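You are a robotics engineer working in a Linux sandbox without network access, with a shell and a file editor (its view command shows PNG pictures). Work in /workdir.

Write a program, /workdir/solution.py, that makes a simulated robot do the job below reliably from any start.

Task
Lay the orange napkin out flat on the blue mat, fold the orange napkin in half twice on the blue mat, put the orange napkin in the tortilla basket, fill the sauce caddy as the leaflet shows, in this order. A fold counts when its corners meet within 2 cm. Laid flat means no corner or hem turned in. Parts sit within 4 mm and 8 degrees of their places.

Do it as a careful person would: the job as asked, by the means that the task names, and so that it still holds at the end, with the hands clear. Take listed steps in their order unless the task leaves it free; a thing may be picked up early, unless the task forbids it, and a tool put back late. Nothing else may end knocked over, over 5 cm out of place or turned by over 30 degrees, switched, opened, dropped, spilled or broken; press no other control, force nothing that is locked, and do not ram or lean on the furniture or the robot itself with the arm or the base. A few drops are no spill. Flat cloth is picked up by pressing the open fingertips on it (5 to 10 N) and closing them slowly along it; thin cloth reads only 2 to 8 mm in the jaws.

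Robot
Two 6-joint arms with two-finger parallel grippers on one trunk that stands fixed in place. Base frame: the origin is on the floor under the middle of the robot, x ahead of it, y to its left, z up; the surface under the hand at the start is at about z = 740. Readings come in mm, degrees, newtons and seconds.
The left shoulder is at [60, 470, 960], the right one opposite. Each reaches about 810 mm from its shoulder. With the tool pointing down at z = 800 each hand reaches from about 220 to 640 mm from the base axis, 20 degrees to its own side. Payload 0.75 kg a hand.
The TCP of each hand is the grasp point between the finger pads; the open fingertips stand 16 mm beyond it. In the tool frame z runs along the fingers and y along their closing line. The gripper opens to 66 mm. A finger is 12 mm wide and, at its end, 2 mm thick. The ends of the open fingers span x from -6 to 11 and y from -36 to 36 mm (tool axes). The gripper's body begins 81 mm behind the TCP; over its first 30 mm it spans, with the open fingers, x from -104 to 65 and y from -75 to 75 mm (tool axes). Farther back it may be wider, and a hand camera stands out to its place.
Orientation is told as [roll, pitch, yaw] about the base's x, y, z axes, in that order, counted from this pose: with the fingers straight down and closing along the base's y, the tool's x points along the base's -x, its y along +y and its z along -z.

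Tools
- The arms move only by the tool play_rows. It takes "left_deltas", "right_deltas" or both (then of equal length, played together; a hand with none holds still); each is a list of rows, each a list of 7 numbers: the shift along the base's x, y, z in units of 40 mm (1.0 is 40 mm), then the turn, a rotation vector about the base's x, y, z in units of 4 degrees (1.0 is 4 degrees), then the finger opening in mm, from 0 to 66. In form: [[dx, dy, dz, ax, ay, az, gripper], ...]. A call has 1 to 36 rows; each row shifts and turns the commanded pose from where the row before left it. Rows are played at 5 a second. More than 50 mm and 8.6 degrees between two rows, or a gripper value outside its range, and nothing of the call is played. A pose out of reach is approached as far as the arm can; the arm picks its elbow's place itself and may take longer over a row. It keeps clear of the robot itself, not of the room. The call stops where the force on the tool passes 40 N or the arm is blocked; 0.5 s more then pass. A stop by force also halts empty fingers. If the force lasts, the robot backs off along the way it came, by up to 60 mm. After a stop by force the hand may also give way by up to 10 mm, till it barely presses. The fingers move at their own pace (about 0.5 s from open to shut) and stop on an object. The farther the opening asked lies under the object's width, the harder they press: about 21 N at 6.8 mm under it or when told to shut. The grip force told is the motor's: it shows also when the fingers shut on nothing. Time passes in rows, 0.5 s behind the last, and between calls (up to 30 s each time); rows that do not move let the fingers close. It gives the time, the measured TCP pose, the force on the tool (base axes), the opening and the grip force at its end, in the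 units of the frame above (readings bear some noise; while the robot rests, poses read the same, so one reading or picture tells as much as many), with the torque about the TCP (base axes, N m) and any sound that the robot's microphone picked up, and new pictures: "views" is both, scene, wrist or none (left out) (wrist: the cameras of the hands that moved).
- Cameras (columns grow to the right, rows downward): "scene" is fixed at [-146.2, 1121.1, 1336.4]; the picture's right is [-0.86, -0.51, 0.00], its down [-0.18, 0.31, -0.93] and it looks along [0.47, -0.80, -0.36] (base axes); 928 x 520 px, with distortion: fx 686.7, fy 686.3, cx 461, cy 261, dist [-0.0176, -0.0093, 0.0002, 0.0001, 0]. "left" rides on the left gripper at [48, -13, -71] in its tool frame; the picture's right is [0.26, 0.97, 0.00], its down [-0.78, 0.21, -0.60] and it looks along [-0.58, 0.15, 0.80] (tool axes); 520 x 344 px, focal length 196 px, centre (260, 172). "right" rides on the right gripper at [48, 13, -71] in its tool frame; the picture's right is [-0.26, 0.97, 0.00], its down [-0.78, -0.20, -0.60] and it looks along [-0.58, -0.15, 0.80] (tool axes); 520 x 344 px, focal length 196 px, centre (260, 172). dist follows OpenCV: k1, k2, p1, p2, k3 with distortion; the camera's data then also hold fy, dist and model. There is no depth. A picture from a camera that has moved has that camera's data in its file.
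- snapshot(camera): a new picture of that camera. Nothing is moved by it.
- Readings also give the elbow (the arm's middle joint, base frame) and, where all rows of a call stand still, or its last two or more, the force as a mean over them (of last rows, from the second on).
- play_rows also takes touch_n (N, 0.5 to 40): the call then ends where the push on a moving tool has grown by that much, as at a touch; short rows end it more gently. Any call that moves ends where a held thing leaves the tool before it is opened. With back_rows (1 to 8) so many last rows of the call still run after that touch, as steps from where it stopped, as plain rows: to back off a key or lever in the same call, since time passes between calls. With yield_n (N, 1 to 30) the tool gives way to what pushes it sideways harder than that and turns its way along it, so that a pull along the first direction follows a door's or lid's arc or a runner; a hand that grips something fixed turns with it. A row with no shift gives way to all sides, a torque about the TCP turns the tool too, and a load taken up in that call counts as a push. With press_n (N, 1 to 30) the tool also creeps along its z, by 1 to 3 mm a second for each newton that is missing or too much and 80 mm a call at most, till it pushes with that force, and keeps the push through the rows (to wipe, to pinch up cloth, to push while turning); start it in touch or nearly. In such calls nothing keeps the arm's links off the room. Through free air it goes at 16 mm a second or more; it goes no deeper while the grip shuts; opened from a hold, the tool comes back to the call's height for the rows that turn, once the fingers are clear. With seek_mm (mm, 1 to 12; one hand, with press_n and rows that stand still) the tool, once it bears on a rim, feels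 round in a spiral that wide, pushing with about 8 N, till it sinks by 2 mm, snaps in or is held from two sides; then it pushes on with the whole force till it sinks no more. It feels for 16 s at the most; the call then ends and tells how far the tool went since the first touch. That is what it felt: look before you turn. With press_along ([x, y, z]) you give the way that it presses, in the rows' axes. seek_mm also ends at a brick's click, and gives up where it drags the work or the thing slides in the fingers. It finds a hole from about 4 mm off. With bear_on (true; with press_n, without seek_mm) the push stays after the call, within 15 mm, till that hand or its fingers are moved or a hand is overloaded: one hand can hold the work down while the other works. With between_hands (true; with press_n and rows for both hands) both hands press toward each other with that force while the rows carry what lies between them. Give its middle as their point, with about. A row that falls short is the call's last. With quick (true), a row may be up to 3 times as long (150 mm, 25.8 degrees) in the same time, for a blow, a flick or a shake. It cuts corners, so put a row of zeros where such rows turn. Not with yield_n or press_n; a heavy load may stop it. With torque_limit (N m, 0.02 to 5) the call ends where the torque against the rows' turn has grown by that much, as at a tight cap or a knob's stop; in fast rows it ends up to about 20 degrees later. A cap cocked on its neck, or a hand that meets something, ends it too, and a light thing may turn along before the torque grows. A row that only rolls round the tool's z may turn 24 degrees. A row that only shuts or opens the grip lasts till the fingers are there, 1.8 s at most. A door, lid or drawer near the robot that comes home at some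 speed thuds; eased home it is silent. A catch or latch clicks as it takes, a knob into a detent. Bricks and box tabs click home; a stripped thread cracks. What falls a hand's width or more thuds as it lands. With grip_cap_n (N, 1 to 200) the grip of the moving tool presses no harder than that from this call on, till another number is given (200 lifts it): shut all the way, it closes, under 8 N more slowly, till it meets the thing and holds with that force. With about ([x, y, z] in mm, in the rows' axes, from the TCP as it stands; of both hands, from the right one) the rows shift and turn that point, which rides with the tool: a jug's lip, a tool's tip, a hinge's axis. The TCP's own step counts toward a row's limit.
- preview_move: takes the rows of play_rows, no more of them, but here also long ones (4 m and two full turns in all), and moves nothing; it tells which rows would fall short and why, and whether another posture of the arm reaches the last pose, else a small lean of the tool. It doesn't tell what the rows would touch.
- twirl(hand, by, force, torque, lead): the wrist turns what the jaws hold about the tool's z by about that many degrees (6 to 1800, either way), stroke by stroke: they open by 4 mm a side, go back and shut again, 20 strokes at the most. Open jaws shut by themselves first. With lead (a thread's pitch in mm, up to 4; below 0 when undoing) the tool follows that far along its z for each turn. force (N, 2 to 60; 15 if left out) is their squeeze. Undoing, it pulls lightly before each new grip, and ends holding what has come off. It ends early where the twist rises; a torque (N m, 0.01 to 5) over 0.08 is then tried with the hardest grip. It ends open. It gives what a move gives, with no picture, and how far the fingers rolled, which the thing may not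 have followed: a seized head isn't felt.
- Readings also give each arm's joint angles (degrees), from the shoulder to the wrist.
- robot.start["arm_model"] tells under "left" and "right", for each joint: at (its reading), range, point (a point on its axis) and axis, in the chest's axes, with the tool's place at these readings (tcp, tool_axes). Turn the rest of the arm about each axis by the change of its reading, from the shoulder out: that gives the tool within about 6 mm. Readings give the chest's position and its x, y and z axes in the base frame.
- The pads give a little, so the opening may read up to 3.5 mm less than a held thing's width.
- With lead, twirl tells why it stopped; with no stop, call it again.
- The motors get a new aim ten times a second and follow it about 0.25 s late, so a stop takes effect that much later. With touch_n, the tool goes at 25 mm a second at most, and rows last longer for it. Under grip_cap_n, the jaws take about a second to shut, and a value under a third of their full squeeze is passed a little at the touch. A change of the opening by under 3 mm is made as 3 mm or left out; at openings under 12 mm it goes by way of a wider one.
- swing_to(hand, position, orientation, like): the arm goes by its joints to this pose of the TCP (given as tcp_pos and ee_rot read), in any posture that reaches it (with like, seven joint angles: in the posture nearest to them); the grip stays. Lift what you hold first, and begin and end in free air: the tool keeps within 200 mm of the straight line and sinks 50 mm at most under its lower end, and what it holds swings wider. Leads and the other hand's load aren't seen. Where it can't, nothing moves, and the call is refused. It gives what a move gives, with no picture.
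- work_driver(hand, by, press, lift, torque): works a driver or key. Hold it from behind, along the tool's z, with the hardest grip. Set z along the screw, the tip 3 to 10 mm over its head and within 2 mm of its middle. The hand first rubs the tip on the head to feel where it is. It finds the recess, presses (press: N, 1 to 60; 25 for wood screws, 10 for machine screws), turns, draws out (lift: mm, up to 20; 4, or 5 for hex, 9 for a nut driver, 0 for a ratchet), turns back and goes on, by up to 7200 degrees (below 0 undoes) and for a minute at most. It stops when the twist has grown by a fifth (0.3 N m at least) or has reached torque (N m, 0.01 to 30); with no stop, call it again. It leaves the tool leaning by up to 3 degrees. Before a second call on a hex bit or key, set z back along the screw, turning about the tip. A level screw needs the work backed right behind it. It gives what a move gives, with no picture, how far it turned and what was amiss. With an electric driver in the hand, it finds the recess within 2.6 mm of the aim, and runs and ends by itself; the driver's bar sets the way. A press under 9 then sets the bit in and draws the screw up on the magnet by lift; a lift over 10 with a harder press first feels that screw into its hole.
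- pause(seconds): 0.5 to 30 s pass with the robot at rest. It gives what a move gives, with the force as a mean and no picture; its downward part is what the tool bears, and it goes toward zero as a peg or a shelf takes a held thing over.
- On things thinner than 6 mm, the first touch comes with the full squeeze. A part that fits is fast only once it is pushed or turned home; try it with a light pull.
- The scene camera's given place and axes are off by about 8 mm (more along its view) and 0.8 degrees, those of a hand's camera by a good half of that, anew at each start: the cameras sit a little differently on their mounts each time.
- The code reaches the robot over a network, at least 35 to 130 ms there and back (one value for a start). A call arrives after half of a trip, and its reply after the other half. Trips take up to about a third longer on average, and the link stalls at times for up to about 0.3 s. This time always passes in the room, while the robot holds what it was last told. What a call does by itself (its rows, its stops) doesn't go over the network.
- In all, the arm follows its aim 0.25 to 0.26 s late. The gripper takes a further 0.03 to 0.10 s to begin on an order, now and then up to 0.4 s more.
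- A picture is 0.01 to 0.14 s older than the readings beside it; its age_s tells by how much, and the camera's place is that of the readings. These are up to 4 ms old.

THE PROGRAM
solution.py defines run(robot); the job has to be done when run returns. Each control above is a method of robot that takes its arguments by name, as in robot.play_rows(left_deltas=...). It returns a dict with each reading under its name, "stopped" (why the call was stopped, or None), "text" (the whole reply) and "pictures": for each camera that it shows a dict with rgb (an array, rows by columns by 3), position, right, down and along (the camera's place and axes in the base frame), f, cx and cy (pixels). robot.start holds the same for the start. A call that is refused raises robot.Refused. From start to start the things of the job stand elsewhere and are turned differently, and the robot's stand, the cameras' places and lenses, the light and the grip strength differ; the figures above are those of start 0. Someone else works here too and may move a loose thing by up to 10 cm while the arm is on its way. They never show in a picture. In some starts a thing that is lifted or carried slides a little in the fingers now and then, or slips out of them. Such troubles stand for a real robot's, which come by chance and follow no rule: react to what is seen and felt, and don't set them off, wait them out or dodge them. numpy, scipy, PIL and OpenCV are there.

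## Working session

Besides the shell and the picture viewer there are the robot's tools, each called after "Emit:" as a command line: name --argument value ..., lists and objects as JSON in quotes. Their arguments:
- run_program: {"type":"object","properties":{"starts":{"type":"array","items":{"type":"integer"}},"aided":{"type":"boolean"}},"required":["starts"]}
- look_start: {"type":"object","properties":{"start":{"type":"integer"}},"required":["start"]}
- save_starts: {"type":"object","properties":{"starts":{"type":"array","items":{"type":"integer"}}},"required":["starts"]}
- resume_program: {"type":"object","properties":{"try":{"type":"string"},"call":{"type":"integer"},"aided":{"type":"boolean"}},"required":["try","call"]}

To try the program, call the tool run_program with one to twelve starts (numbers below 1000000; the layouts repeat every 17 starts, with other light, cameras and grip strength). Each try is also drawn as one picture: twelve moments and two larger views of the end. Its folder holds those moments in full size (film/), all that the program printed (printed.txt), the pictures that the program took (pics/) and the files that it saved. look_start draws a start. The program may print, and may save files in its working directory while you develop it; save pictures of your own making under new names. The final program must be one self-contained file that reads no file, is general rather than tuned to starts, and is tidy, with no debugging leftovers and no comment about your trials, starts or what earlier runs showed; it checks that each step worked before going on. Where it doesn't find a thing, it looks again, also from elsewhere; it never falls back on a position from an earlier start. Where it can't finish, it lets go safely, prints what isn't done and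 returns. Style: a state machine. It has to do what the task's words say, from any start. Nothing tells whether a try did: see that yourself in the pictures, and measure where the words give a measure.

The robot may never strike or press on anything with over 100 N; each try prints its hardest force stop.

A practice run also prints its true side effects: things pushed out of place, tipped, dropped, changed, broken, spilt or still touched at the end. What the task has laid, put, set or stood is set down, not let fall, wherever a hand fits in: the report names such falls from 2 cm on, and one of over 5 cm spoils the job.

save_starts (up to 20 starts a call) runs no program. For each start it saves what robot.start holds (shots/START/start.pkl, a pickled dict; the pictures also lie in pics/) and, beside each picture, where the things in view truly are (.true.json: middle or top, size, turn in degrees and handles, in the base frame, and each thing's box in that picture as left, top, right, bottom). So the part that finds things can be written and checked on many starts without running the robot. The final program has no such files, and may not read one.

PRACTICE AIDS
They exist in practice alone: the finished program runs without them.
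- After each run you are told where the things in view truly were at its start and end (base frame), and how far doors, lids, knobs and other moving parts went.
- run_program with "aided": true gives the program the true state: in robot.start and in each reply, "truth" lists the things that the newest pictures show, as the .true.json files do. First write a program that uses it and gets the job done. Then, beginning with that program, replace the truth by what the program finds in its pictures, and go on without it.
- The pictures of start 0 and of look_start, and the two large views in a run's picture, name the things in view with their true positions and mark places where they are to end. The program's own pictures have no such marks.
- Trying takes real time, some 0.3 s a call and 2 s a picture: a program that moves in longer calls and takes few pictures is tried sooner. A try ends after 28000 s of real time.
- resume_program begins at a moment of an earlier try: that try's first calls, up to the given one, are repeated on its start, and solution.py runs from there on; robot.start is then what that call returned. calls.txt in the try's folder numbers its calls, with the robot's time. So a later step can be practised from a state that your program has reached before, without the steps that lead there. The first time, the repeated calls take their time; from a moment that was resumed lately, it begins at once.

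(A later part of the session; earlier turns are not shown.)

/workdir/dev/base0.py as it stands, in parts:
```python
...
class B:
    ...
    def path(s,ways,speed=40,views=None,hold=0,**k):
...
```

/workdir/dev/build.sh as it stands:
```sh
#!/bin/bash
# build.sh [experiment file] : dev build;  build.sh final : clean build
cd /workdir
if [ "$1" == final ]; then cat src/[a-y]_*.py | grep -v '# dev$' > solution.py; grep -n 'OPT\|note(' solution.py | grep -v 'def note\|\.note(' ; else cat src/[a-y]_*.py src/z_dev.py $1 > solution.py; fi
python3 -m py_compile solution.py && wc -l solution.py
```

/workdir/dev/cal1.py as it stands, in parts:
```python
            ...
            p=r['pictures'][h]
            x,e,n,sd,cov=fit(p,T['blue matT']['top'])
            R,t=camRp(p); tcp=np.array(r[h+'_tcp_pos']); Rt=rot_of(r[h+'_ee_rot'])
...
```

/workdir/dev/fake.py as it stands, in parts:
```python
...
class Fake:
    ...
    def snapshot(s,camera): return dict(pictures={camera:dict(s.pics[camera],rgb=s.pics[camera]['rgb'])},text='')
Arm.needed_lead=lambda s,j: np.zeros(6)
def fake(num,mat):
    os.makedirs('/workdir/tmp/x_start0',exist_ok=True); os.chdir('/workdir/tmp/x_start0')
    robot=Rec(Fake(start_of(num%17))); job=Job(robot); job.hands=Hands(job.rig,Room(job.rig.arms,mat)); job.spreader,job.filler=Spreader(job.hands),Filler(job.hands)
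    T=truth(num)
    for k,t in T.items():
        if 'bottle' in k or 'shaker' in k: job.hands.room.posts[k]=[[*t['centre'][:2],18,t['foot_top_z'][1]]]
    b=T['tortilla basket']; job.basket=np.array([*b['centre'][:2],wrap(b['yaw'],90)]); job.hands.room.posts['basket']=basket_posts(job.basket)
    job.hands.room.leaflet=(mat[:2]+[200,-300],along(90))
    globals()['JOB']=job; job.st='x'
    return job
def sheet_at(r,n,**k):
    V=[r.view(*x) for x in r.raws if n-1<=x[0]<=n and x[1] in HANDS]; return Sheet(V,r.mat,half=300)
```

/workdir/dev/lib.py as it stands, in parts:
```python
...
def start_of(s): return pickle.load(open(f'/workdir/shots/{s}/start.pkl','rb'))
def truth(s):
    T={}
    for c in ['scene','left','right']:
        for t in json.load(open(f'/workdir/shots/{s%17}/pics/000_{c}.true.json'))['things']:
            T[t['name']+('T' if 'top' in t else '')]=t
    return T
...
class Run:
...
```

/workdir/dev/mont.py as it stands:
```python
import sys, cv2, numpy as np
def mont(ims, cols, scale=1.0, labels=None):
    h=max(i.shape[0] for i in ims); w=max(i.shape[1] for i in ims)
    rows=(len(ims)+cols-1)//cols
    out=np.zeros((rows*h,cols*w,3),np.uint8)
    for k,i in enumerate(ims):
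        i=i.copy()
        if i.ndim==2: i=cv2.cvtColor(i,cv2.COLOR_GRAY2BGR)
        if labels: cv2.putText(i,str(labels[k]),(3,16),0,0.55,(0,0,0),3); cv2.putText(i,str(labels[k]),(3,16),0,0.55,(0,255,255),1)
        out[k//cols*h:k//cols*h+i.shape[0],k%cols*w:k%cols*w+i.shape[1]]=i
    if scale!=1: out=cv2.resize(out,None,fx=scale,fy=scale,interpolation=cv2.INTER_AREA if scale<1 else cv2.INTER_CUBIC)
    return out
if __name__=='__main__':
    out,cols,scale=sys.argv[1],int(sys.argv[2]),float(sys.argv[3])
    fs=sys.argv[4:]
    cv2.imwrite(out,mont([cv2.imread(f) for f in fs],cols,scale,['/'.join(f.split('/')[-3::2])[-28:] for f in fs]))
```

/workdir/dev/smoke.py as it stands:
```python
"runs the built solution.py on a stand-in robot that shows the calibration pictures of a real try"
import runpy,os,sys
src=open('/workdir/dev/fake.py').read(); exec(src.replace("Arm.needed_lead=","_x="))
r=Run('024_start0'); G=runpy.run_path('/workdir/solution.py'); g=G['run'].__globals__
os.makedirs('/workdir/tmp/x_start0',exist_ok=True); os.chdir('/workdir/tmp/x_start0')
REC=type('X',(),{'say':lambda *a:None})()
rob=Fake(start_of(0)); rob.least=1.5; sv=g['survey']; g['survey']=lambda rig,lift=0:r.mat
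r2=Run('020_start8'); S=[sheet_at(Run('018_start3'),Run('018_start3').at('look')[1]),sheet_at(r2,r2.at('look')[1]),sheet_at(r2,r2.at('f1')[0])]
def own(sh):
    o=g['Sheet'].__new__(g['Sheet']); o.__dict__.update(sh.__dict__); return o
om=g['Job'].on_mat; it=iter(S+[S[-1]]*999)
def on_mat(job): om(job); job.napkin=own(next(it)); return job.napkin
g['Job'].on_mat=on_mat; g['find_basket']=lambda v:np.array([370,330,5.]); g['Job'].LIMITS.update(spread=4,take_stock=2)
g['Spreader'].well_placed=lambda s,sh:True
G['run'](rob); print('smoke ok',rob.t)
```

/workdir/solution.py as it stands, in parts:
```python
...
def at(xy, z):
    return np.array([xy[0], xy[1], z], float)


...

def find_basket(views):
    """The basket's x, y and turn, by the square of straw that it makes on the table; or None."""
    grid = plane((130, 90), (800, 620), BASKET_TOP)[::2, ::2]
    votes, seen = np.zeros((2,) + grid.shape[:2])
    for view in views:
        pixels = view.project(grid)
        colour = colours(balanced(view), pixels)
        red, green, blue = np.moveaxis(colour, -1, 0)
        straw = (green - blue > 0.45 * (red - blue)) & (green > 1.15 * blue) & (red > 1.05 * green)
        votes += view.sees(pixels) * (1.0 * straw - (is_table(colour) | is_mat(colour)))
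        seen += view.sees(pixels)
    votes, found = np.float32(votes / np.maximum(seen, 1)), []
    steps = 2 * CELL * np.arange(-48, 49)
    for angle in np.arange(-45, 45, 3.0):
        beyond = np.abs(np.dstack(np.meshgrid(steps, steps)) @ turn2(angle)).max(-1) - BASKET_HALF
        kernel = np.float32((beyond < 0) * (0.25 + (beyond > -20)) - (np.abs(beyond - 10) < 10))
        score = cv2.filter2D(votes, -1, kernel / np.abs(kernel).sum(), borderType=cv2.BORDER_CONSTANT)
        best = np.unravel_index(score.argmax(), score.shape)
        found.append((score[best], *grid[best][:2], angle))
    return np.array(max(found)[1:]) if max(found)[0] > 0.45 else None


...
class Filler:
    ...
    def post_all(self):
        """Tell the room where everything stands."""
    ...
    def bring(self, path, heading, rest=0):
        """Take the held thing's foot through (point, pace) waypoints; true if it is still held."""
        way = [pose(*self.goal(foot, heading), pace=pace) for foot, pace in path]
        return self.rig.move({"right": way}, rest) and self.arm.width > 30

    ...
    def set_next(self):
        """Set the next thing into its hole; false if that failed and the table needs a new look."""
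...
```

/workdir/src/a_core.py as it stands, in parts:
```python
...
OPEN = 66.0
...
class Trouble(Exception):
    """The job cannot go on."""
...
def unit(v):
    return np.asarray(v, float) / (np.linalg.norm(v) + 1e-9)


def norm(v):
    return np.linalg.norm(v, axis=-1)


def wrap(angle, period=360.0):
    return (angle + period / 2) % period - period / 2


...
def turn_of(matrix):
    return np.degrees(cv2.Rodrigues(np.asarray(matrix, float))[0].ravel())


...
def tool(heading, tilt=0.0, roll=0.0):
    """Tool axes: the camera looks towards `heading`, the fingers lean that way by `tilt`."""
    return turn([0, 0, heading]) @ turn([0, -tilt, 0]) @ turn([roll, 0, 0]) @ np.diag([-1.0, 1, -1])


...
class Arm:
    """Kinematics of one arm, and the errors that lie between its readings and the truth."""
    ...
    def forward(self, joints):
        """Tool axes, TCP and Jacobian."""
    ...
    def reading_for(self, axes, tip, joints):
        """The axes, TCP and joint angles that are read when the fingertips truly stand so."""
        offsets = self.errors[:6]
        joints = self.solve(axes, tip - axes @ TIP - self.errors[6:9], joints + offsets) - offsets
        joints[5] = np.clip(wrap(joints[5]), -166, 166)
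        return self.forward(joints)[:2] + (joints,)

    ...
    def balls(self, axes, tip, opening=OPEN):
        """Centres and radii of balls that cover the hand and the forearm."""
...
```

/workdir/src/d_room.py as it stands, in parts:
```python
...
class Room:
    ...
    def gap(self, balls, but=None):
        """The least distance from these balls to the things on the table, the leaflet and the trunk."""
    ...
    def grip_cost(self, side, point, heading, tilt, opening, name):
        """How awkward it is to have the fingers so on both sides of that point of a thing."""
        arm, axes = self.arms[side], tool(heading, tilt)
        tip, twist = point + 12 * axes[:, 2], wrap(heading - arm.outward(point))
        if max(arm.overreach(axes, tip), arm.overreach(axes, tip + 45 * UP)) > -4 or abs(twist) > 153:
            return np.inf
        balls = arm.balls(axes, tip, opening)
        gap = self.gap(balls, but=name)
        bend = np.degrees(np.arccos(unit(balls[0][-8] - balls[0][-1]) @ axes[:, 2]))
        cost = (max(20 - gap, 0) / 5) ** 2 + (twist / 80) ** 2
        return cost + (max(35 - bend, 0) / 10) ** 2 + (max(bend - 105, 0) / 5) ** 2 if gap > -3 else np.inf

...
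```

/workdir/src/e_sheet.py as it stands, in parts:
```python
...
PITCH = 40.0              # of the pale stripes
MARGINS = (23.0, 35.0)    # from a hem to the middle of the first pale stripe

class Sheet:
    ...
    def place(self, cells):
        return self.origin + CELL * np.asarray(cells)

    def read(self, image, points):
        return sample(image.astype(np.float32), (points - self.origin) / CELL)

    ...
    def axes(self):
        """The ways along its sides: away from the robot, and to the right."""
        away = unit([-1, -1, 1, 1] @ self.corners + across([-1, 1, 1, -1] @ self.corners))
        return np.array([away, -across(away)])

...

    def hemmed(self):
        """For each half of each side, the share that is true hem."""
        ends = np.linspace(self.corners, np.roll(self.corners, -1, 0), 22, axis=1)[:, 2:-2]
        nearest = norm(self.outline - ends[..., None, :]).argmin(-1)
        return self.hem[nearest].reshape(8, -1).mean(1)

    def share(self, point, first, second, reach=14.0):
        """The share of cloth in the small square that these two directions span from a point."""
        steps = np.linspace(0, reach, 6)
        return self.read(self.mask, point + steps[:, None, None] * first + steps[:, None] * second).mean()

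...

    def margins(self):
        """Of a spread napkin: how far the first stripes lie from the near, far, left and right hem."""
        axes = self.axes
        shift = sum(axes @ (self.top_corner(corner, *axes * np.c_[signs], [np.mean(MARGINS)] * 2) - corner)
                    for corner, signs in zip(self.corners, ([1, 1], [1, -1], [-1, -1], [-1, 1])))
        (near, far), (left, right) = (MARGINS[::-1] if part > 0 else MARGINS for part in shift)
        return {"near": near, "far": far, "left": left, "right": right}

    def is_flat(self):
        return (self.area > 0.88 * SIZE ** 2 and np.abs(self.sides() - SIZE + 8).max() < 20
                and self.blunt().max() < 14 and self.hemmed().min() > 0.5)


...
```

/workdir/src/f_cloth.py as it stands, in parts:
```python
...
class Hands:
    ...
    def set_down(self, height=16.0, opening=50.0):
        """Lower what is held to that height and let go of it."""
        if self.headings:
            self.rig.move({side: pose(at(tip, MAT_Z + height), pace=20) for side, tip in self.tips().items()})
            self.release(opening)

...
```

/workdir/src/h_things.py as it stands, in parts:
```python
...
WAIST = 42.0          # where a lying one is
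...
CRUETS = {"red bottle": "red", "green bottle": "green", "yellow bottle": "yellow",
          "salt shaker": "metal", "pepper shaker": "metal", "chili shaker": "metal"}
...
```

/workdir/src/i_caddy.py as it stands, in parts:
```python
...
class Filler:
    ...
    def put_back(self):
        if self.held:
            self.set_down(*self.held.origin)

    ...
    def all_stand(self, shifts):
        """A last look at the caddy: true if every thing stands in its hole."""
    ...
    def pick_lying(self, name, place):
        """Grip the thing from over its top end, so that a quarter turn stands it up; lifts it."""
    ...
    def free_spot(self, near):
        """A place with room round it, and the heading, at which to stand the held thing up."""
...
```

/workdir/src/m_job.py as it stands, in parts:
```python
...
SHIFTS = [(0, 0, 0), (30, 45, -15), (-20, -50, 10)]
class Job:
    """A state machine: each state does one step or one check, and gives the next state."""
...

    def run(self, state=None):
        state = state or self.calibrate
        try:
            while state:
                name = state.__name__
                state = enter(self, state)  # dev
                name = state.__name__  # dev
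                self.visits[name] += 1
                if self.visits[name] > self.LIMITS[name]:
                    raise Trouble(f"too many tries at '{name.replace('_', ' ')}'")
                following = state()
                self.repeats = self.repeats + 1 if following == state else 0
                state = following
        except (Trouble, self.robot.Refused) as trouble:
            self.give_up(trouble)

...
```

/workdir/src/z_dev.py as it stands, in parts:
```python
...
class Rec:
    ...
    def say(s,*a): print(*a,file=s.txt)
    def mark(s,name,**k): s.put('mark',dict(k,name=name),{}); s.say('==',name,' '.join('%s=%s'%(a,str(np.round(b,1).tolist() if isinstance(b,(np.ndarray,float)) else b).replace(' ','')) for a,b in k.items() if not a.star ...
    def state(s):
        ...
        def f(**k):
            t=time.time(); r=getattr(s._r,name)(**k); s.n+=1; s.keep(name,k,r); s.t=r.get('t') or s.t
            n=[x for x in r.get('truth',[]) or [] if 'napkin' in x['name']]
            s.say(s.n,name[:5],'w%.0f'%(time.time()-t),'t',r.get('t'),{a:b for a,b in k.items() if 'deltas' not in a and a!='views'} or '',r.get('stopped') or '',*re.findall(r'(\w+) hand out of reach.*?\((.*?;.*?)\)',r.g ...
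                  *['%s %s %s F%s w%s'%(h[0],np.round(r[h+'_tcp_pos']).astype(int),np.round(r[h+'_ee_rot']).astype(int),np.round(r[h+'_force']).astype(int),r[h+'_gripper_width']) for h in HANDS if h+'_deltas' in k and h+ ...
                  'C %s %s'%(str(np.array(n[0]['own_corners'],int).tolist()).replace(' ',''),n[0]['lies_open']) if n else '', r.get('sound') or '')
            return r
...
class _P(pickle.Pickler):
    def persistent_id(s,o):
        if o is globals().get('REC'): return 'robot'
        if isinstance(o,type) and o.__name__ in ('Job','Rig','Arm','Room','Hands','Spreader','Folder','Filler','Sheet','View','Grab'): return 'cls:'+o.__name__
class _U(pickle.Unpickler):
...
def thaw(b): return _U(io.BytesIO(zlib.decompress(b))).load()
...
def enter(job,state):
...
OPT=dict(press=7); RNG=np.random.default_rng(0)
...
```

```bash
cd /workdir; python3 - <<'E'
p='src/e_sheet.py'; s=open(p).read()
a=s.index('    def hemmed'); b=s.index('    def share')
s=s[:a]+'''    def along_sides(self):
        """For each side, the numbers of eighteen points of the outline that are spread along it."""
        ends = np.linspace(self.corners, np.roll(self.corners, -1, 0), 22, axis=1)[:, 2:-2]
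        return norm(self.outline - ends[..., None, :]).argmin(-1)

    def hemmed(self):
        """For each half of each side, the share that is true hem."""
        return self.hem[self.along_sides()].reshape(8, -1).mean(1)

'''+s[b:]
a=s.index('    def margins'); b=s.index('    def is_flat')
s=s[:a]+'''    def margins(self):
        """Of a spread napkin: how far the first stripes lie from the near, far, left and right hem."""
        (away, rightward), edges = self.axes, self.outline[self.along_sides()]
        inward = np.array([away, -rightward, -away, rightward])[:, None]
        narrow, wide = (self.read(self.pale, edges + margin * inward).mean(1) for margin in MARGINS)
        near, right, far, left = narrow - wide
        print((narrow - wide).round(2).tolist(), file=REC.txt)  # dev
        return dict(zip(("near", "far", "left", "right"),
                        MARGINS[::1 if near > far else -1] + MARGINS[::1 if left > right else -1]))

'''+s[b:]
s=s.replace("MARGINS = (23.0, 35.0)","MARGINS = (23.5, 34.0)")
open(p,'w').write(s)
E
cat > dev/t37.py <<'E'
exec(open('/workdir/dev/fake.py').read())
REC=type('X',(),{'txt':sys.stdout})()
for d in sorted(glob.glob('/workdir/runs/02[456]_*')):
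    try: r=Run(os.path.basename(d))
    except Exception: continue
    for n,k in r.marks:
        if k['name']=='look' and k.get('area',0)>90:
            s=sheet_at(r,n)
            if s.is_flat(): print(r.num,n,end=' '); s.margins()
E
python3 dev/t37.py; cat src/i_caddy.py
```

```text
20 142 [-0.20000000298023224, 0.17000000178813934, 0.10000000149011612, -0.10999999940395355]
21 118 [-0.20000000298023224, -0.10999999940395355, 0.20999999344348907, 0.1899999976158142]
22 148 [0.1899999976158142, 0.1899999976158142, -0.20999999344348907, -0.2199999988079071]
24 117 [0.2199999988079071, 0.2199999988079071, -0.2199999988079071, -0.1599999964237213]
24 140 [-0.2199999988079071, 0.20999999344348907, 0.14000000059604645, -0.20999999344348907]
25 151 [-0.20999999344348907, 0.2199999988079071, 0.15000000596046448, -0.23000000417232513]
31 96 [0.17000000178813934, -0.20999999344348907, -0.20000000298023224, 0.20000000298023224]
31 106 [0.20000000298023224, -0.20000000298023224, -0.10999999940395355, 0.20000000298023224]


# ---------------------------------------------------------------- filling the caddy

CLEARANCE = 32.0                       # of a carried thing over what it passes
WINDOW = (225, -625), (740, -150)      # the part of the table where the caddy and its things may stand
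# Right-hand poses (x, y, z, heading, tilt) that show the right part of the table.
OVERVIEW = [(520, -400, 1040, 0, 10), (440, -440, 1060, 0, -12), (290, -440, 1060, 0, -15),
            (430, -560, 1050, 90, -15), (380, -300, 1050, 0, -12)]


def posts_of(colour, place, foot):
    if colour == "metal":
        return [[*place, 18, foot + 68]]
    return [[*place, 18, foot + 82], [*place, 11, foot + 122]]


class Hold:
    """A bottle or shaker in the fingers; it is upright when they lean by `tilt`."""

    def __init__(self, name, arm, heading, tilt, frame, foot, view):
        self.name, self.arm, self.heading, self.tilt = name, arm, heading, tilt
        self.profile, self.origin = profile_of(CRUETS[name]), (foot[:2], heading)
        axes, tip = arm.pose()
        self.offset = axes.T @ (foot - tip) * [1, 0, 1]    # of the foot from the fingertips, tool frame
        self.frame = axes.T @ frame
        self.skin = skin(self.profile, bearing(frame.T @ (view.position - foot))) @ self.frame.T + self.offset
        self.markings = markings(view, tip + self.skin @ axes.T)

    def foot(self):
        axes, tip = self.arm.pose()
        return tip + axes @ self.offset

    def goal(self, foot, heading):
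        """The fingertips' place and axes at which the thing stands upright on that point."""
        axes = tool(heading, self.tilt)
        return foot - axes @ self.offset, axes

    def mind_slide(self, view):
        """Tell by its markings whether the thing has slid down in the fingers, and allow for that."""
        axes, tip = self.arm.pose()
        slides = np.arange(0, 36.0)[:, None] * -self.frame[:, 2]
        scores = np.array([self.markings @ markings(view, tip + (self.skin + slide) @ axes.T) for slide in slides])
        note('slide', d=int(scores.argmax()), best=float(scores.max() * 100), zero=float(scores[0] * 100))  # dev
        slid = scores.max() > scores[:3].max() + 0.1
        if slid:
            self.offset, self.skin = self.offset + slides[scores.argmax()], self.skin + slides[scores.argmax()]
        return slid

    def sight_foot(self, view):
        """Correct where the foot is taken to be, by its outline in this picture."""
        axes, foot = self.arm.pose()[0], self.foot()

        def frames(places):
            return np.array([axes @ self.frame] * len(places)), np.c_[places, np.full(len(places), foot[2])]

        place = fit_outline([view], self.profile, frames, foot[:2], [3, 3], below=25 if self.tilt > 0 else 200)[0]
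        note('foot', d=axes.T @ at(place - foot[:2], 0))  # dev
        self.offset = self.offset + 0.6 * axes.T @ at(place - foot[:2], 0)


class Filler:
    """The right hand sets the bottles and shakers into the caddy, one by one."""

    def __init__(self, hands):
        self.hands, self.rig, self.room = hands, hands.rig, hands.room
        self.arm = self.rig.arms["right"]
        self.caddy = None
        self.waiting = list(CRUETS)
        self.places = {}     # on the table; the shakers' names are only guessed until `told_apart`
        self.told_apart = False
        self.held = None     # a Hold

    def empty_holes(self):
        return list(range(len(CRUETS) - len(self.waiting), len(CRUETS)))

    def next_hole(self):
        return placed(self.caddy, HOLES[self.empty_holes()[0]])

    def overview(self, shift):
        return [self.rig.look({"right": [self.hands.raised("right", 905),
                                         pose(np.add(tip, shift), tool(heading, tilt), OPEN)]})[0]
                for *tip, heading, tilt in OVERVIEW]

    def vacant(self, places):
        """Which of these places are in reach, and clear of the leaflet and of the things found so far."""
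        clear = [norm(places - other) > 30 for other in self.places.values()]
        return np.all(clear + [norm(places - self.arm.shoulder[:2]) < 650,
                               self.room.to_leaflet(places, TABLE_Z) > 45], 0)

    def take_stock(self, shift):
        """Look over the right part of the table; true if the caddy and all waiting things are found."""
        views = self.overview(shift)
        leaflet = None if self.room.leaflet_seen else find_leaflet(views, self.room.mat)
        if leaflet:
            self.room.leaflet, self.room.leaflet_seen = leaflet, True
        found = self.locate_caddy(views)
        if found and stands_in(views, CRUETS[self.waiting[0]], self.next_hole()):
            self.waiting.pop(0)
        self.places, self.told_apart = {}, False
        self.post_all()
        self.room.blank_out(views, ["caddy", *CRUETS])
        for colour in dict.fromkeys(CRUETS[name] for name in self.waiting):
            names = [name for name in self.waiting if CRUETS[name] == colour]
            least = 0.21 if colour == "metal" else 0.16
            self.places.update(zip(names, find_standing(views, colour, len(names), *WINDOW, self.vacant, least)))
        self.post_all()
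        note('stock', caddy=self.caddy, places={k[:3]: v.round().tolist() for k, v in self.places.items()}, leaflet=self.room.leaflet[0], merits=str(MERITS[-4:]))  # dev
        return found and len(self.places) == len(self.waiting)

    def locate_caddy(self, views):
        """Find the caddy by its holes or, once these are mostly filled, by the bottles in it."""
        empty, guesses = self.empty_holes(), [] if self.caddy is None else [self.caddy]
        if len(empty) > 3:
            guesses.append(find_caddy(views, empty))
        else:
            red, yellow = (find_standing(views, colour, 1, *WINDOW) for colour in ("red", "yellow"))
            if red and yellow:
                angle = bearing(yellow[0] - red[0])
                guesses.append(np.r_[red[0] - turn2(angle) @ HOLES[0], angle])
        fits = [fit_caddy(views, guess, empty) for guess in guesses if guess is not None]
        caddy, points = max(fits, key=lambda fit: fit[1], default=(None, 0))
        if points > 25 * len(empty):
            self.caddy = caddy
        return points > 25 * len(empty)

    def post_all(self):
        """Tell the room where everything stands."""
        for number, (name, colour) in enumerate(CRUETS.items()):
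            self.room.posts.pop(name, None)
            if name in self.places:
                self.room.posts[name] = posts_of(colour, self.places[name], TABLE_Z)
            elif name not in self.waiting:
                self.room.posts[name] = posts_of(colour, placed(self.caddy, HOLES[number]), SEAT_Z)
        if self.caddy is not None:
            self.room.posts["caddy"] = ([[x, y, 6, z + 5] for x, y, z in placed(self.caddy, BOARD)]
                                        + [[x, y, 42, PLATE_Z] for x, y in placed(self.caddy, HOLES)])

    def tell_shakers_apart(self):
        """Look at each waiting shaker from the side and name it; false if one is not there."""
        names, looks = list(self.places), []
        for name in names:
            place = self.places[name]
            heading = min(self.arm.outward(place) + np.arange(-120, 121, 15), key=lambda way: self.room.grip_cost(
                "right", at(place - 80 * along(way), 906), way, 24, OPEN, None))
            view, = self.rig.look({"right": [self.hands.raised("right", 900),
                                             pose(at(place - 75 * along(heading), 895), tool(heading, 24), OPEN)]})
            found = find_standing([view], "metal", 1, place - 26, place + 26)
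            if not found:
                return False
            looks.append((found[0], shaker_looks(view, found[0])[-len(names):]))
            note('shaker', at=found[0], looks=np.round(shaker_looks(view, found[0]) * 100))  # dev
        order = max(itertools.permutations(looks), key=lambda way: np.trace([look for _, look in way]))
        self.places, self.told_apart = dict(zip(names, (place for place, _ in order))), True
        self.post_all()
        return True

    def plan(self, name):
        """The fingers' tilt, and the hand's headings at the thing and at its hole."""
        options = []
        for tilt in (8, 14, 20, 26, 32, 0, -8, -16):
            cost, taking = self.room.astride("right", at(self.places[name], TABLE_Z + GRIP_HEIGHT), tilt, 58, name)
            more, giving = self.room.astride("right", at(self.next_hole(), SEAT_Z + GRIP_HEIGHT), tilt, 44, name)
            options.append((cost + more + (tilt / 20) ** 2 + 3 * (tilt < 8), tilt, taking, giving))
        note('plan', k=name, best=np.array(min(options)))  # dev
        if np.isinf(min(options)[0]):
            raise Trouble(f"the hand has no room to set the {name}")
        return min(options)[1:]

    def pick(self, name, tilt, heading):
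        """Look at the thing from close by and grip it; true if it is held."""
        rig, axes, colour, place = self.rig, tool(heading, tilt), CRUETS[name], self.places[name]
        profile, offset = profile_of(colour), GRIP_HEIGHT * UP + 12 * axes[:, 2]
        over = at(place + offset[:2], TABLE_Z + profile[-1, 1] + 28)
        view, = rig.look({"right": [self.hands.raised("right", 905), pose(at(over, 905), axes, 58), pose(over)]})
        found = find_standing([view], colour, 1, place - 30, place + 30)
        note('pre', k=name, d=found[0] - place if found else None)  # dev
        if not found or norm(found[0] - place) > 20:
            return False
        tip = at(found[0], TABLE_Z) + offset
        rig.move({"right": [pose(at(tip, over[2] - 6), axes, pace=12), pose(tip + 8 * UP, pace=20)]})
        if rig.move({"right": [pose(tip, axes, pace=5), pose(), pose(grip=0), pose()]}) and self.gripping():
            view = rig.view("right")
            place = fit_outline([view], profile, standing, rig.tip("right")[:2] - offset[:2], [6, 6])[0]
            self.held = Hold(name, self.arm, heading, tilt, np.eye(3), at(place, TABLE_Z), view)
            note('gripped', w=self.arm.width, offset=self.held.offset)  # dev
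            return True
        self.let_go(58)
        return False

    def gripping(self):
        return 30 < self.arm.width < 40

    def bring(self, path, heading, rest=0):
        """Take the held thing's foot through (point, pace) waypoints; true if it is still held."""
        way = [pose(*self.held.goal(foot, heading), pace=pace) for foot, pace in path]
        return self.rig.move({"right": way}, rest) and self.gripping()

    def carry_over(self, place, heading, least=PLATE_Z):
        """Lift the held thing over all that is in the way and take it to that place."""
        start = self.held.foot()
        height = max(self.room.highest(start[:2], place, self.held.name), least) + CLEARANCE
        lift = [(start + 14 * UP, 10), (at(start, height), 30)] if start[2] < height - 14 else [(at(start, height), 20)]
        way = [pose(*self.held.goal(foot, self.held.heading), pace=pace) for foot, pace in lift]
        way += [pose(*self.held.goal(at(spot, height), heading), pace=35) for spot in (0.3 * start[:2] + 0.7 * place, place)]
        self.held.heading = heading
        return self.rig.move({"right": way}, rest=2) and self.gripping()

    def let_go(self, opening):
        tip = self.rig.tip("right")
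        self.rig.move({"right": [pose(grip=opening), pose(), pose(tip + 12 * UP, pace=6),
                                 pose(at(tip, max(tip[2] + 12, 905)), pace=25)]}, rest=1)
        self.held = None

    def sight_hole(self, view):
        """Correct the caddy's place by this picture; false if its holes are not seen there."""
        empty = self.empty_holes()
        caddy, points = fit_caddy([view], self.caddy, empty)
        note('sight', d=caddy - self.caddy, n=points)  # dev
        if points >= 8 * min(len(empty), 3):
            self.caddy = caddy
        return points >= 8 * min(len(empty), 3)

    def find_hole(self, heading):
        """Carry the held thing over its hole; if that hides the hole, look at it from the side."""
        for aside in (0, 75, -75):
            if aside:
                sideways = across(along(heading))
                aside *= np.sign(sideways @ (self.arm.shoulder[:2] - self.next_hole()))
                spot = self.next_hole() + aside * sideways - 2 * (self.held.tilt - 8) * along(heading)
            else:
                spot = self.next_hole()
            if self.room.to_leaflet(spot, TABLE_Z) < 50 and aside:
                continue
            if not self.carry_over(spot, heading, PLATE_Z + 40):
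                return False
            view = self.rig.view("right")
            self.held.mind_slide(view)
            if self.sight_hole(view):
                return not aside or self.carry_over(self.next_hole(), heading)
        return False

    def sink(self, depth):
        """Lower the held thing in small steps until it bears on something or is that low."""
        lags, foot = [], self.held.foot
        while foot()[2] > depth and sum(lags[-2:]) < 3.2 and len(lags) < 20:
            before = foot()[2]
            self.rig.play({"right": [[0, 0, -0.05, 0, 0, 0, 0]] * 2})
            lags.append(4 - (before - foot()[2]))
        note('sunk', z=float(foot()[2]), lags=np.array(lags))  # dev
        return max(sum(lags[-2:]), 0)

    def insert(self, heading):
        """Feel the held thing into its hole, trying the likeliest spots first; true if it went in."""
        rig, held, steps = self.rig, self.held, np.arange(-6, 6.1, 0.5)
        aims = np.array(list(itertools.product(steps, steps)))
        chances = np.exp(-norm(aims) ** 2 / 8)
        for attempt in range(10):
            if attempt % 4 == 0:
                if not self.bring([(at(self.next_hole(), PLATE_Z + 14), 20)], heading, rest=2):
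                    return False
                view = rig.view("right")
                held.mind_slide(view)
                held.sight_foot(view)
                self.sight_hole(view)
            above = at(self.next_hole() + aims[chances.argmax()], PLATE_Z + 5)
            if not self.bring([(above, 4)], heading):
                return False
            rig.settle({"right": held.goal(above, heading)}, within=1.3)
            tried = held.foot()[:2] - self.next_hole()
            note('peck', tried=tried)  # dev
            strain = self.sink(SEAT_Z - 10)
            if held.foot()[2] < SEAT_Z + 9:
                return self.gripping()
            chances *= 1 - 0.95 * np.exp(-norm(aims - tried) ** 2 / 4)
            rig.play({"right": [[0, 0, (strain + 9) / 120, 0, 0, 0, 0]] * 3})
        return False

    def set_down(self, place, heading):
        """Stand the held thing on the table."""
        if self.gripping() and self.carry_over(place, heading, TABLE_Z + 30):
            self.held.mind_slide(self.rig.view("right"))
            self.bring([(at(place, TABLE_Z + 14), 20)], heading)
        if self.gripping():
            self.sink(TABLE_Z - 12)
        self.let_go(58)

    def put_back(self):
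        if self.held:
            self.set_down(*self.held.origin)

    def set_next(self):
        """Set the next thing into its hole; false if that failed and the table needs a new look."""
        name = self.waiting[0]
        if CRUETS[name] == "metal" and not (self.told_apart or self.tell_shakers_apart()):
            return False
        tilt, taking, giving = self.plan(name)
        if not self.pick(name, tilt, taking):
            return False
        del self.places[name]
        if dev_drop(self):  # dev
            return False  # dev
        if not (self.find_hole(giving) and self.insert(giving)):
            self.put_back()
            return False
        self.let_go(44)
        seated = stands_in([self.rig.view("right")], CRUETS[name], self.next_hole())
        note('seated', k=name, ok=seated)  # dev
        if seated:
            self.waiting.remove(name)
            self.post_all()
        return seated

    def all_stand(self, shifts):
        """A last look at the caddy: true if every thing stands in its hole."""
        heading, unseen = self.arm.outward(self.caddy), list(zip(CRUETS.values(), placed(self.caddy, HOLES)))
        for shift in shifts:
            tip = at(self.caddy[:2] - 60 * along(heading), 1010) + shift
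            views = self.rig.look({"right": [self.hands.raised("right", 905), pose(tip, tool(heading, -5), OPEN)]})
            unseen = [(colour, hole) for colour, hole in unseen if not stands_in(views, colour, hole)]
            note('allstand', unseen=len(unseen))  # dev
            if not unseen:
                break
        return not unseen

    # ------------------------------------------------------------ things that have fallen over

    def stand_up(self, shift):
        """Look for a waiting thing that lies on its side and stand it up; true if one was found."""
        views = self.overview(shift)
        self.post_all()
        self.room.blank_out(views, ["caddy", *CRUETS])
        for name in [name for name in self.waiting if name not in self.places]:
            place = find_lying(views, CRUETS[name], self.room.mat, *WINDOW, self.vacant)
            if place is not None:
                if self.pick_lying(name, place):
                    spot, heading = self.free_spot(place[:2])
                    self.held.heading, self.held.origin = heading, (spot, heading)
                    self.bring([(at(spot, 900), 25)], heading)
                    self.put_back()
                return True
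        return False

    def pick_lying(self, name, place):
        """Grip the thing from over its top end, so that a quarter turn stands it up; lifts it."""
        rig, waist = self.rig, at(place, TABLE_Z + RADIUS + 4)
        cost, turned, tilt = min(
            (self.room.grip_cost("right", waist, place[2] + turned, way * lean, OPEN, name) + more
             + ((lean - 30) / 10) ** 2, turned, way * lean)
            for turned, way, more in ((0, -1, 0), (180, 1, 5)) for lean in (15, 22, 30, 37))
        note('fallen', k=name, place=place, cost=cost, turned=turned, tilt=tilt)  # dev
        if np.isinf(cost):
            raise Trouble(f"the {name} lies where the hand cannot take it")
        axes = tool(place[2] + turned, tilt)
        over = waist - 75 * axes[:, 2]
        view, = rig.look({"right": [self.hands.raised("right", 905), pose(at(over, 905), axes, OPEN), pose(over, pace=25)]})
        place = fit_outline([view], profile_of(CRUETS[name]), lying, place, [9, 9, 12])[0]
        axes, ((upright,), (foot,)) = tool(place[2] + turned, tilt), lying(place[None])
        tip = at(place, waist[2]) + 14 * axes[:, 2]
        rig.move({"right": [pose(at(tip, over[2] - 15), axes, pace=15), pose(tip + 10 * UP, pace=15)]})
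        if rig.move({"right": [pose(tip, axes, pace=5), pose(), pose(grip=0), pose()]}) and self.gripping():
            self.held = Hold(name, self.arm, place[2] + turned, tilt - 90 * np.sign(tilt), upright, foot, rig.view("right"))
            if rig.move({"right": [pose(tip + 20 * UP, pace=10), pose(at(tip, 940), pace=30)]}) and self.gripping():
                return True
        self.let_go(OPEN)
        return False

    def free_spot(self, near):
        """A place with room round it, and the heading, at which to stand the held thing up."""
        places = plane((330, -580), (560, -290), 0)[::15, ::15, :2].reshape(-1, 2)
        posts = self.room.posts_but(self.held.name)
        room = (norm(places[:, None] - posts[:, :2]) - posts[:, 2]).min(1)
        options = []
        for place in places[np.argsort(norm(places - near) / 20 - np.minimum(room, 75))[:20]]:
            cost, heading = self.room.astride("right", at(place, TABLE_Z + WAIST), self.held.tilt, 58, self.held.name)
            options.append((cost + len(options) / 8, *place, heading))
        note('spot', best=np.array(min(options)))  # dev
        return np.array(min(options)[1:3]), min(options)[3]
```

```bash
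cd /workdir; sed -i '/print((narrow - wide).round/d' src/e_sheet.py; python3 - <<'E'
p='src/m_job.py'; s=open(p).read()
s=s.replace('''    def run(self, state=None):
        state = state or self.calibrate
        try:
            while state:
                name = state.__name__
                state = enter(self, state)  # dev
                name = state.__name__  # dev
''','''    def run(self):
        state = self.calibrate
        state = OPT.pop('from', state)  # dev
        try:
            while state:
                state = enter(self, state)  # dev
                name = state.__name__
''')
open(p,'w').write(s)
E
cat > dev/f2.py <<'E'
def vary(reach,still,roll):
    v=OPT['var']; st=JOB.st
    if st in('spread','fold_once'): return reach+v[0],v[1],*((4,0.),(5,1.2),(8,1.))[v[2]]
    return reach,still,*((roll,0.),(roll,1.),(4,0.))[v[2]]
def redirect(job,name):
    OPT['var']=(int(RNG.choice([0,7])),bool(RNG.integers(2)),int(RNG.integers(3))); OPT['press']=float(RNG.choice([4.5,7]))
    if REC.t>570 and name not in('check_basket','check_folded'): raise Trouble('time')
    if OPT['caddy']:
        if name=='spread': return 'take_stock'
        if name=='take_stock' and job.visits[name]>=6 or name=='check_caddy':
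            print('caddy',REC.t,job.filler.waiting,job.filler.all_stand(SHIFTS)); OPT['caddy']=False; return 'spread'
        return name
    if name=='take_stock': print('BASKET',job.visits['spread'],REC.t,REC.state()); return 'spread'
    if name in('fold_once','put_away'): print(name,job.visits['spread'],REC.t,REC.state().split(' ',1)[1])
    return name
def run(robot):
    global RNG
    robot=Rec(robot); v=robot.num; RNG=np.random.default_rng(v)
    OPT.update(caddy=v in(40,41,47,45,49,44),drop={45:['red bottle'],49:['pepper shaker'],44:['green bottle','salt shaker']}.get(v,[]),dropdir=v*70)
    OPT['drop']=[n for n in CRUETS if any(d.split()[0] in n for d in OPT['drop'])]; robot.say(OPT)
    job=Job(robot)
    for _ in range(3):
        try: return job.run()
        except Exception:
            robot.say(traceback.format_exc()); print('CRASH',traceback.format_exc()[-300:])
            if not job.hands: return
            job.hands.set_down(); job.filler.put_back(); OPT['caddy']=False; OPT['from']=job.spread
E
dev/build.sh dev/f2.py; python3 dev/smoke.py 2>&1 | tail -12; grep -n "^CRUETS" -A3 src/h_things.py; grep -c unreach tmp/x_start0/dev.txt; grep -A8 Traceback tmp/x_start0/dev.txt | head -20
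```

```text
2511 solution.py

CRASH ile "/workdir/solution.py", line 2498, in redirect
    if name in('fold_once','put_away'): print(name,job.visits['spread'],REC.t,REC.state().split(' ',1)[1])
                                                                              ~~~~~~~~~~~~~~~~~~~~~~~~^^^
IndexError: list index out of range

CRASH ^^^^
             _st=JOB.st,_first=OPT['first'][s],_pose=t0[s],_point=g.point,_inward=g.inward,_ok=rig.arms[s].width>0.4)
             ^^^^^^^^^^^^^^^^^^^^^^^^^^^^^^^^^^^^^^^^^^^^^^^^^^^^^^^^^^^^^^^^^^^^^^^^^^^^^^^^^^^^^^^^^^^^^^^^^^^^^^^^
TypeError: Rec.mark() got multiple values for argument 's'

smoke ok 40.5
114:CRUETS = {"red bottle": "red", "green bottle": "green", "yellow bottle": "yellow",
115-          "salt shaker": "metal", "pepper shaker": "metal", "chili shaker": "metal"}
116-
117-
0
Traceback (most recent call last):
  File "/workdir/solution.py", line 2507, in run
    try: return job.run()
                ~~~~~~~^^
  File "/workdir/solution.py", line 2232, in run
    following = state()
  File "/workdir/solution.py", line 2316, in spread
    if not self.spreader.improve(napkin):
           ~~~~~~~~~~~~~~~~~~~~~^^^^^^^^
--
Traceback (most recent call last):
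  File "/workdir/solution.py", line 2507, in run
    try: return job.run()
                ~~~~~~~^^
  File "/workdir/solution.py", line 2227, in run
    state = enter(self, state)  # dev
  File "/workdir/solution.py", line 2433, in enter
    name=redirect(job,state.__name__); job.st=name
  File "/workdir/solution.py", line 2498, in redirect
--
```

```bash
cd /workdir; sed -i 's/def mark(s,name,\*\*k)/def mark(s,name,\/,**k)/' src/z_dev.py; sed -i "s/REC.state().split(' ',1)\[1\]/REC.state().split(' ',1)[-1]/" dev/f2.py
cat > dev/smoke.py <<'E'
"runs the built solution.py on a stand-in robot"
import runpy,os,sys
src=open('/workdir/dev/fake.py').read(); exec(src.replace("Arm.needed_lead=","_x="))
r=Run('026_start22'); G=runpy.run_path('/workdir/solution.py'); g=G['run'].__globals__
os.makedirs('/workdir/tmp/x_start0',exist_ok=True); os.chdir('/workdir/tmp/x_start0')
REC=type('X',(),{'say':lambda *a:None})()
rob=Fake(start_of(5)); rob.least=1.5; g['survey']=lambda rig,lift=0:r.mat; g['Arm'].needed_lead=lambda s,j: np.zeros(6)
S=[sheet_at(r,n) for n in(r.at('look')[1],r.at('look')[3],118,148,163,220,231,241,241,241,241)]
def own(sh):
    o=g['Sheet'].__new__(g['Sheet']); o.__dict__.update(sh.__dict__); return o
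om=g['Job'].on_mat; it=iter(S+[S[-1]]*999)
def on_mat(job): om(job); job.napkin=own(next(it)); return job.napkin
g['Job'].on_mat=on_mat; g['find_basket']=lambda v:np.array([370,330,5.]); g['Job'].LIMITS.update(spread=5,take_stock=2)
g['Spreader'].well_placed=lambda s,sh:True
G['run'](rob); print('smoke ok',rob.t)
E
cat > dev/smoke2.py <<'E'
"the caddy on a stand-in robot, with the finders replaced by the truth"
exec(open('/workdir/dev/fake.py').read())
def dev_drop(f): return False
fs,fo=find_standing,fit_outline
for num in map(int,sys.argv[1:]):
    T=truth(num); r=Run(f'026_start{20+(num-20)%17}') if (num-20)%17<12 else None
    job=fake(num,np.r_[T['blue mat']['centre'][:2],0]); f=job.filler; REC._r.least=35; job.st='fill'
    k=[k for m,k in r.marks if k['name']=='state' and k['to']=='spread'][0]; j=thaw(k['_job']); f.caddy=j.filler.caddy; f.room.leaflet=j.hands.room.leaflet
    f.places={n:np.array(T[n]['centre'][:2]) for n in CRUETS}; f.post_all()
    find_standing=lambda v,c,n,a,b,*x:[(np.array(a)+b)/2]; fit_caddy=lambda v,g,e:(g,999); stands_in=lambda *a:True; f.told_apart=True
    fit_outline=lambda v,p,fr,x,*a,**k:(np.array(x),1)
    for dropdir in(0,100,200,290):
        p=np.array([400,-400,dropdir])
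        try:
            if f.pick_lying('red bottle',p):
                spot,h=f.free_spot(p[:2]); f.held.heading,f.held.origin=h,(spot,h); f.bring([(at(spot,900),25)],h); f.put_back()
        except Trouble as e: print(e)
    while f.waiting: print(f.set_next(),end=' ')
    f.all_stand(SHIFTS); REC.txt.flush(); L=open('dev.txt').read().split('\n'); print(num,REC.t); print('\n'.join([l[:150] for l in L if 'unreach' in l or '!!' in l or 'fallen' in l or 'spot' in l][:14]))
E
dev/build.sh dev/f2.py; python3 dev/smoke.py 2>&1 | tail -12; grep -c unreach tmp/x_start0/dev.txt; grep -o "state to=[a-z_]*" tmp/x_start0/dev.txt | cut -c10- | tr '\n' ' '; python3 dev/smoke2.py 6 11 2>&1 | tail -32
```

```text
2511 solution.py
fold_once 4 96.6 
put_away 4 168.5 
Stopped: too many tries at 'spread'. Not done: lay the napkin out flat; fold the napkin in half twice; put the napkin in the basket; fill the sauce caddy.
smoke ok 234.00000000000006
0
calibrate look_around spread spread spread spread fold_once check_halved check_halved fold_twice check_folded check_folded check_folded put_away check_basket spread spread Traceback (most recent call last):
  File "/workdir/dev/smoke2.py", line 7, in <module>
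    job=fake(num,np.r_[T['blue mat']['centre'][:2],0]); f=job.filler; REC._r.least=35; job.st='fill'
                       ~^^^^^^^^^^^^
KeyError: 'blue mat'
```

```bash
cd /workdir; sed -i "s/np.r_\[T\['blue mat'\]\['centre'\]\[:2\],0\]/r.mat/" dev/smoke2.py; python3 dev/smoke2.py 6 11 2>&1 | tail -36
```

```text
Traceback (most recent call last):
  File "/workdir/dev/smoke2.py", line 9, in <module>
    f.places={n:np.array(T[n]['centre'][:2]) for n in CRUETS}; f.post_all()
                         ~^^^
KeyError: 'red bottle'
```

```bash
cd /workdir; python3 - <<'E'
exec(open('/workdir/dev/lib.py').read()); print(list(truth(6)))
E
sed -i "s/f.places={n:np.array(T\[n\]\['centre'\]\[:2\]) for n in CRUETS}/f.places={n:np.array([t for k,t in T.items() if n.split()[0] in k and n.split()[1] in k and 'centre' in t][0]['centre'][:2]) for n in CRUETS}; [f.room.posts.pop(k) for k in list(f.room.posts) if k!='basket']/" dev/smoke2.py; python3 dev/smoke2.py 6 11 2>&1 | tail -36
```

```text
['orange napkin', 'blue matT', 'tortilla basketT', 'sauce caddy', 'red sauce bottle', 'green sauce bottle', 'yellow sauce bottle', 'salt shaker', 'pepper shaker', 'chili shaker', 'tortilla basket']
the red bottle lies where the hand cannot take it
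the red bottle lies where the hand cannot take it
the red bottle lies where the hand cannot take it
True True True True True True 6 189.4
== fallen k=redbottle place=[400,-400,0] cost=inf turned=0 tilt=-37 
== fallen k=redbottle place=[400,-400,100] cost=inf turned=0 tilt=-37 
== fallen k=redbottle place=[400,-400,200] cost=35.2 turned=180 tilt=22 
   !! gap arms 380 room -8
   !! gap arms 404 room -9
   !! gap arms 347 room -9
== spot best=[0.5,420.0,-520.0,-63.9] 
== fallen k=redbottle place=[400,-400,290] cost=inf turned=0 tilt=-37 
Traceback (most recent call last):
  File "/workdir/dev/smoke2.py", line 7, in <module>
    job=fake(num,r.mat); f=job.filler; REC._r.least=35; job.st='fill'
  File "<string>", line 30, in fake
KeyError: 'tortilla basket'
```

```bash
cd /workdir; sed -i "s/b=T\['tortilla basket'\]; job.basket=np.array(\[\*b\['centre'\]\[:2\],wrap(b\['yaw'\],90)\])/job.basket=np.array([370,330,5.])/" dev/fake.py; sed -i "s/p=np.array(\[400,-400,dropdir\])/c=plane((330,-560),(480,-280),0)[::10,::10,:2].reshape(-1,2); P=f.room.posts_but('red bottle'); p=np.r_[c[(norm(c[:,None]-P[:,:2])-P[:,2]).min(1).argmax()],dropdir]/" dev/smoke2.py; python3 dev/smoke2.py 11 13 2>&1 | tail -30 | cut -c1-110
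```

```text
True True True True True True 11 311.6
== fallen k=redbottle place=[330.0,-500.0,0.0] cost=2.8 turned=0 tilt=-15 
== spot best=[0.1,330.0,-490.0,19.7] 
== fallen k=redbottle place=[330.0,-500.0,100.0] cost=7.0 turned=0 tilt=-15 
   unreachable right [ 325.3 -488.1  913.9] [  -5.7   -0.4  177.7  177.6   73.6 -136.7]
   unreachable right [ 325.3 -487.4  914.2] [   4.9   -2.1  177.3  192.3   71.1 -131.3]
   unreachable right [ 325.3 -486.8  914.4] [  14.3   -4.1  176.4  206.3   67.9 -127.3]
   unreachable right [ 325.3 -486.2  914.6] [  21.9   -5.9  174.9  219.1   65.  -124.5]
   unreachable right [ 325.3 -485.6  914.9] [  27.5   -7.5  173.   230.3   62.8 -122.5]
   unreachable right [ 325.3 -485.   915.1] [  31.5   -8.7  170.8  240.2   61.1 -120.9]
   unreachable right [ 325.3 -484.4  915.3] [  34.2   -9.6  168.4  248.9   59.9 -119.3]
   unreachable right [ 325.3 -483.8  915.6] [  35.8  -10.3  166.   256.6   59.1 -117.8]
   unreachable right [ 325.3 -483.2  915.8] [  36.7  -10.9  163.5  263.6   58.5 -116.1]
   unreachable right [ 325.3 -482.6  916. ] [  36.9  -11.3  160.9  270.    58.1 -114.4]
   unreachable right [ 325.3 -482.   916.3] [  36.7  -11.5  158.4  276.    57.9 -112.6]
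True True True True True True 13 278.7
== fallen k=redbottle place=[330.0,-560.0,0.0] cost=0.1 turned=0 tilt=-30 
== spot best=[0.0,330.0,-550.0,-16.5] 
== fallen k=redbottle place=[330.0,-560.0,100.0] cost=5.6 turned=180 tilt=30 
== spot best=[0.1,330.0,-550.0,-40.5] 
   unreachable right [ 333.6 -557.6  946. ] [ -16.3   13.2  101.7  177.8  -98.9 -141.6]
   unreachable right [ 334.  -557.1  944.8] [ -18.3   16.5   99.2  181.  -103.1 -147.1]
   unreachable right [ 334.5 -556.5  943.6] [ -20.3   19.7   96.9  184.2 -107.1 -152.3]
   unreachable right [ 334.9 -556.   942.4] [ -22.2   22.8   95.1  187.4 -110.8 -157.1]
   unreachable right [ 335.3 -555.4  941.2] [ -24.1   25.8   93.6  190.8 -114.2 -161.7]
   unreachable right [ 335.7 -554.9  940. ] [ -25.9   28.6   92.6  194.3 -117.3 -165.9]
   unreachable right [ 335.7 -554.9  920.4] [ -25.9   30.6   93.4  194.  -114.6 -166. ]
   unreachable right [ 335.7 -554.9  900.8] [ -25.9   32.7   94.1  193.7 -111.9 -166.1]
   unreachable right [ 335.7 -554.9  881.2] [ -25.9   35.    94.4  193.4 -109.3 -166.1]
   unreachable right [ 335.7 -554.9  861.6] [ -25.9   37.4   94.6  193.3 -106.8 -166.1]
```

```bash
cd /workdir; grep -n "WAIST\|GRIP_HEIGHT =" src/h_things.py | head -4; python3 - <<'E'
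exec(open('/workdir/dev/lib.py').read())
a=Arm('right',start_of(0)); print(a.limits.tolist())
for t in(75,68,60,53,45,-45,-53,-60):
    ax=tool(0,t); c,r=a.balls(ax,np.array([450,-450,740+WAIST])+12*ax[:,2],58); print(t,(c[:,2]-r).min().round()-740,end=' | ')
E
```

```text
111:GRIP_HEIGHT = 58.0    # where a standing thing is gripped
112:WAIST = 42.0          # where a lying one is
216:    return axes, np.c_[places[:, :2], np.full(len(places), TABLE_Z + RADIUS)] - WAIST * axes[..., 2]
249:        height, side = np.moveaxis(np.dstack(np.meshgrid(steps, steps)) @ turn2(angle) + [WAIST, 0], -1, 0)
[[-175.0, 175.0], [-104.0, 70.0], [2.0, 178.0], [-175.0, 175.0], [-105.0, 126.0], [-175.0, 175.0]]
75 3.0 | 68 14.0 | 60 27.0 | 53 33.0 | 45 32.0 | -45 32.0 | -53 13.0 | -60 -4.0 | 
```

```bash
cd /workdir; python3 - <<'E'
p='src/i_caddy.py'; s=open(p).read()
s=s.replace('''            (self.room.grip_cost("right", waist, place[2] + turned, way * lean, OPEN, name) + more
             + ((lean - 30) / 10) ** 2, turned, way * lean)
            for turned, way, more in ((0, -1, 0), (180, 1, 5)) for lean in (15, 22, 30, 37))
''','''            (self.room.grip_cost("right", waist, place[2] + turned, tilt, OPEN, name) + more, turned, tilt)
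            for turned, tilt, more in ((0, -30, 0), (0, -22, 1), (0, -37, 1), (180, 37, 5), (180, 44, 6)))
''')
open(p,'w').write(s)
p='src/d_room.py'; s=open(p).read()
s=s.replace('''        gap = self.gap(balls, but=name)
        bend = np.degrees(np.arccos(unit(balls[0][-8] - balls[0][-1]) @ axes[:, 2]))
        cost = (max(20 - gap, 0) / 5) ** 2 + (twist / 80) ** 2
''','''        gap, (wrist, *_, elbow) = self.gap(balls, but=name), balls[0][-8:]
        bend = np.degrees(np.arccos(unit(wrist - elbow) @ axes[:, 2]))
        cost = (max(20 - gap, 0) / 5) ** 2 + (twist / 80) ** 2
        cost += (max(210 - norm((wrist - arm.shoulder)[:2]), 0) / 15) ** 2
''')
open(p,'w').write(s)
p='src/a_core.py'; s=open(p).read()
s=s.replace('''        joints[5] = np.clip(wrap(joints[5]), -166, 166)
''','''        if abs(wrap(joints[3])) > 130:
            joints[3:] = joints[3] + 180, -joints[4], joints[5] + 180
        joints[3], joints[5] = wrap(joints[3]), np.clip(wrap(joints[5]), -166, 166)
''')
open(p,'w').write(s)
E
python3 - <<'E'
exec(open('/workdir/dev/lib.py').read())
a=Arm('right',start_of(0)); q=np.array([10,5,80,150,-60,40.]); A=a.forward(q); q[3:]=q[3]+180,-q[4],q[5]+180; B=a.forward(q); print(norm(turn_of(A[0]@B[0].T)),A[1]-B[1])
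E
python3 dev/smoke2.py 11 13 8 2>&1 | tail -34 | cut -c1-110
```

```text
0.004673197106819156 [-0.   0.1 -0. ]
True True True True True True 11 265.7
== fallen k=redbottle place=[330.0,-500.0,0.0] cost=8.6 turned=0 tilt=-22 
== spot best=[0.5,330.0,-490.0,51.7] 
== fallen k=redbottle place=[330.0,-500.0,100.0] cost=20.0 turned=180 tilt=37 
   !! gap arms 319 room 2
   !! gap arms 355 room 2
   !! gap arms 334 room 2
== spot best=[0.5,330.0,-580.0,-54.2] 
== fallen k=redbottle place=[330.0,-500.0,200.0] cost=11.3 turned=180 tilt=37 
   unreachable right [ 331.5 -499.5  765.8] [ -24.    18.9  157.2  132.    34.3 -175.2]
   unreachable right [ 331.5 -499.5  765.8] [ -24.    18.9  157.2  132.    34.3 -175.2]
   unreachable right [ 331.5 -499.5  765.8] [ -24.    18.9  157.2  132.    34.3 -175.2]
   unreachable right [ 331.5 -499.5  765.8] [ -24.    18.9  157.2  132.    34.3 -175.2]
== spot best=[0.5,330.0,-580.0,-54.2] 
== fallen k=redbottle place=[330.0,-500.0,290.0] cost=2.1 turned=0 tilt=-22 
True True True True True True 13 271.1
== fallen k=redbottle place=[330.0,-560.0,0.0] cost=0.1 turned=0 tilt=-30 
== spot best=[0.4,330.0,-550.0,31.5] 
== fallen k=redbottle place=[330.0,-560.0,100.0] cost=5.6 turned=180 tilt=37 
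== spot best=[0.1,330.0,-550.0,-40.5] 
== fallen k=redbottle place=[330.0,-560.0,200.0] cost=4.2 turned=0 tilt=-30 
== spot best=[0.4,330.0,-550.0,31.5] 
== fallen k=redbottle place=[330.0,-560.0,290.0] cost=0.4 turned=0 tilt=-30 
== spot best=[0.4,330.0,-550.0,31.5] 
the red bottle lies where the hand cannot take it
the red bottle lies where the hand cannot take it
True True True True True True 8 208.3
== fallen k=redbottle place=[370.0,-460.0,0.0] cost=2.5 turned=0 tilt=-30 
== spot best=[0.6,420.0,-580.0,39.0] 
== fallen k=redbottle place=[370.0,-460.0,100.0] cost=12.3 turned=0 tilt=-22 
== spot best=[0.6,420.0,-580.0,39.0] 
== fallen k=redbottle place=[370.0,-460.0,200.0] cost=inf turned=0 tilt=-37 
== fallen k=redbottle place=[370.0,-460.0,290.0] cost=inf turned=0 tilt=-37 
```

```bash
cd /workdir; dev/build.sh dev/f2.py; python3 dev/smoke.py 2>&1 | tail -1
```

```text
2513 solution.py
smoke ok 234.00000000000006
```

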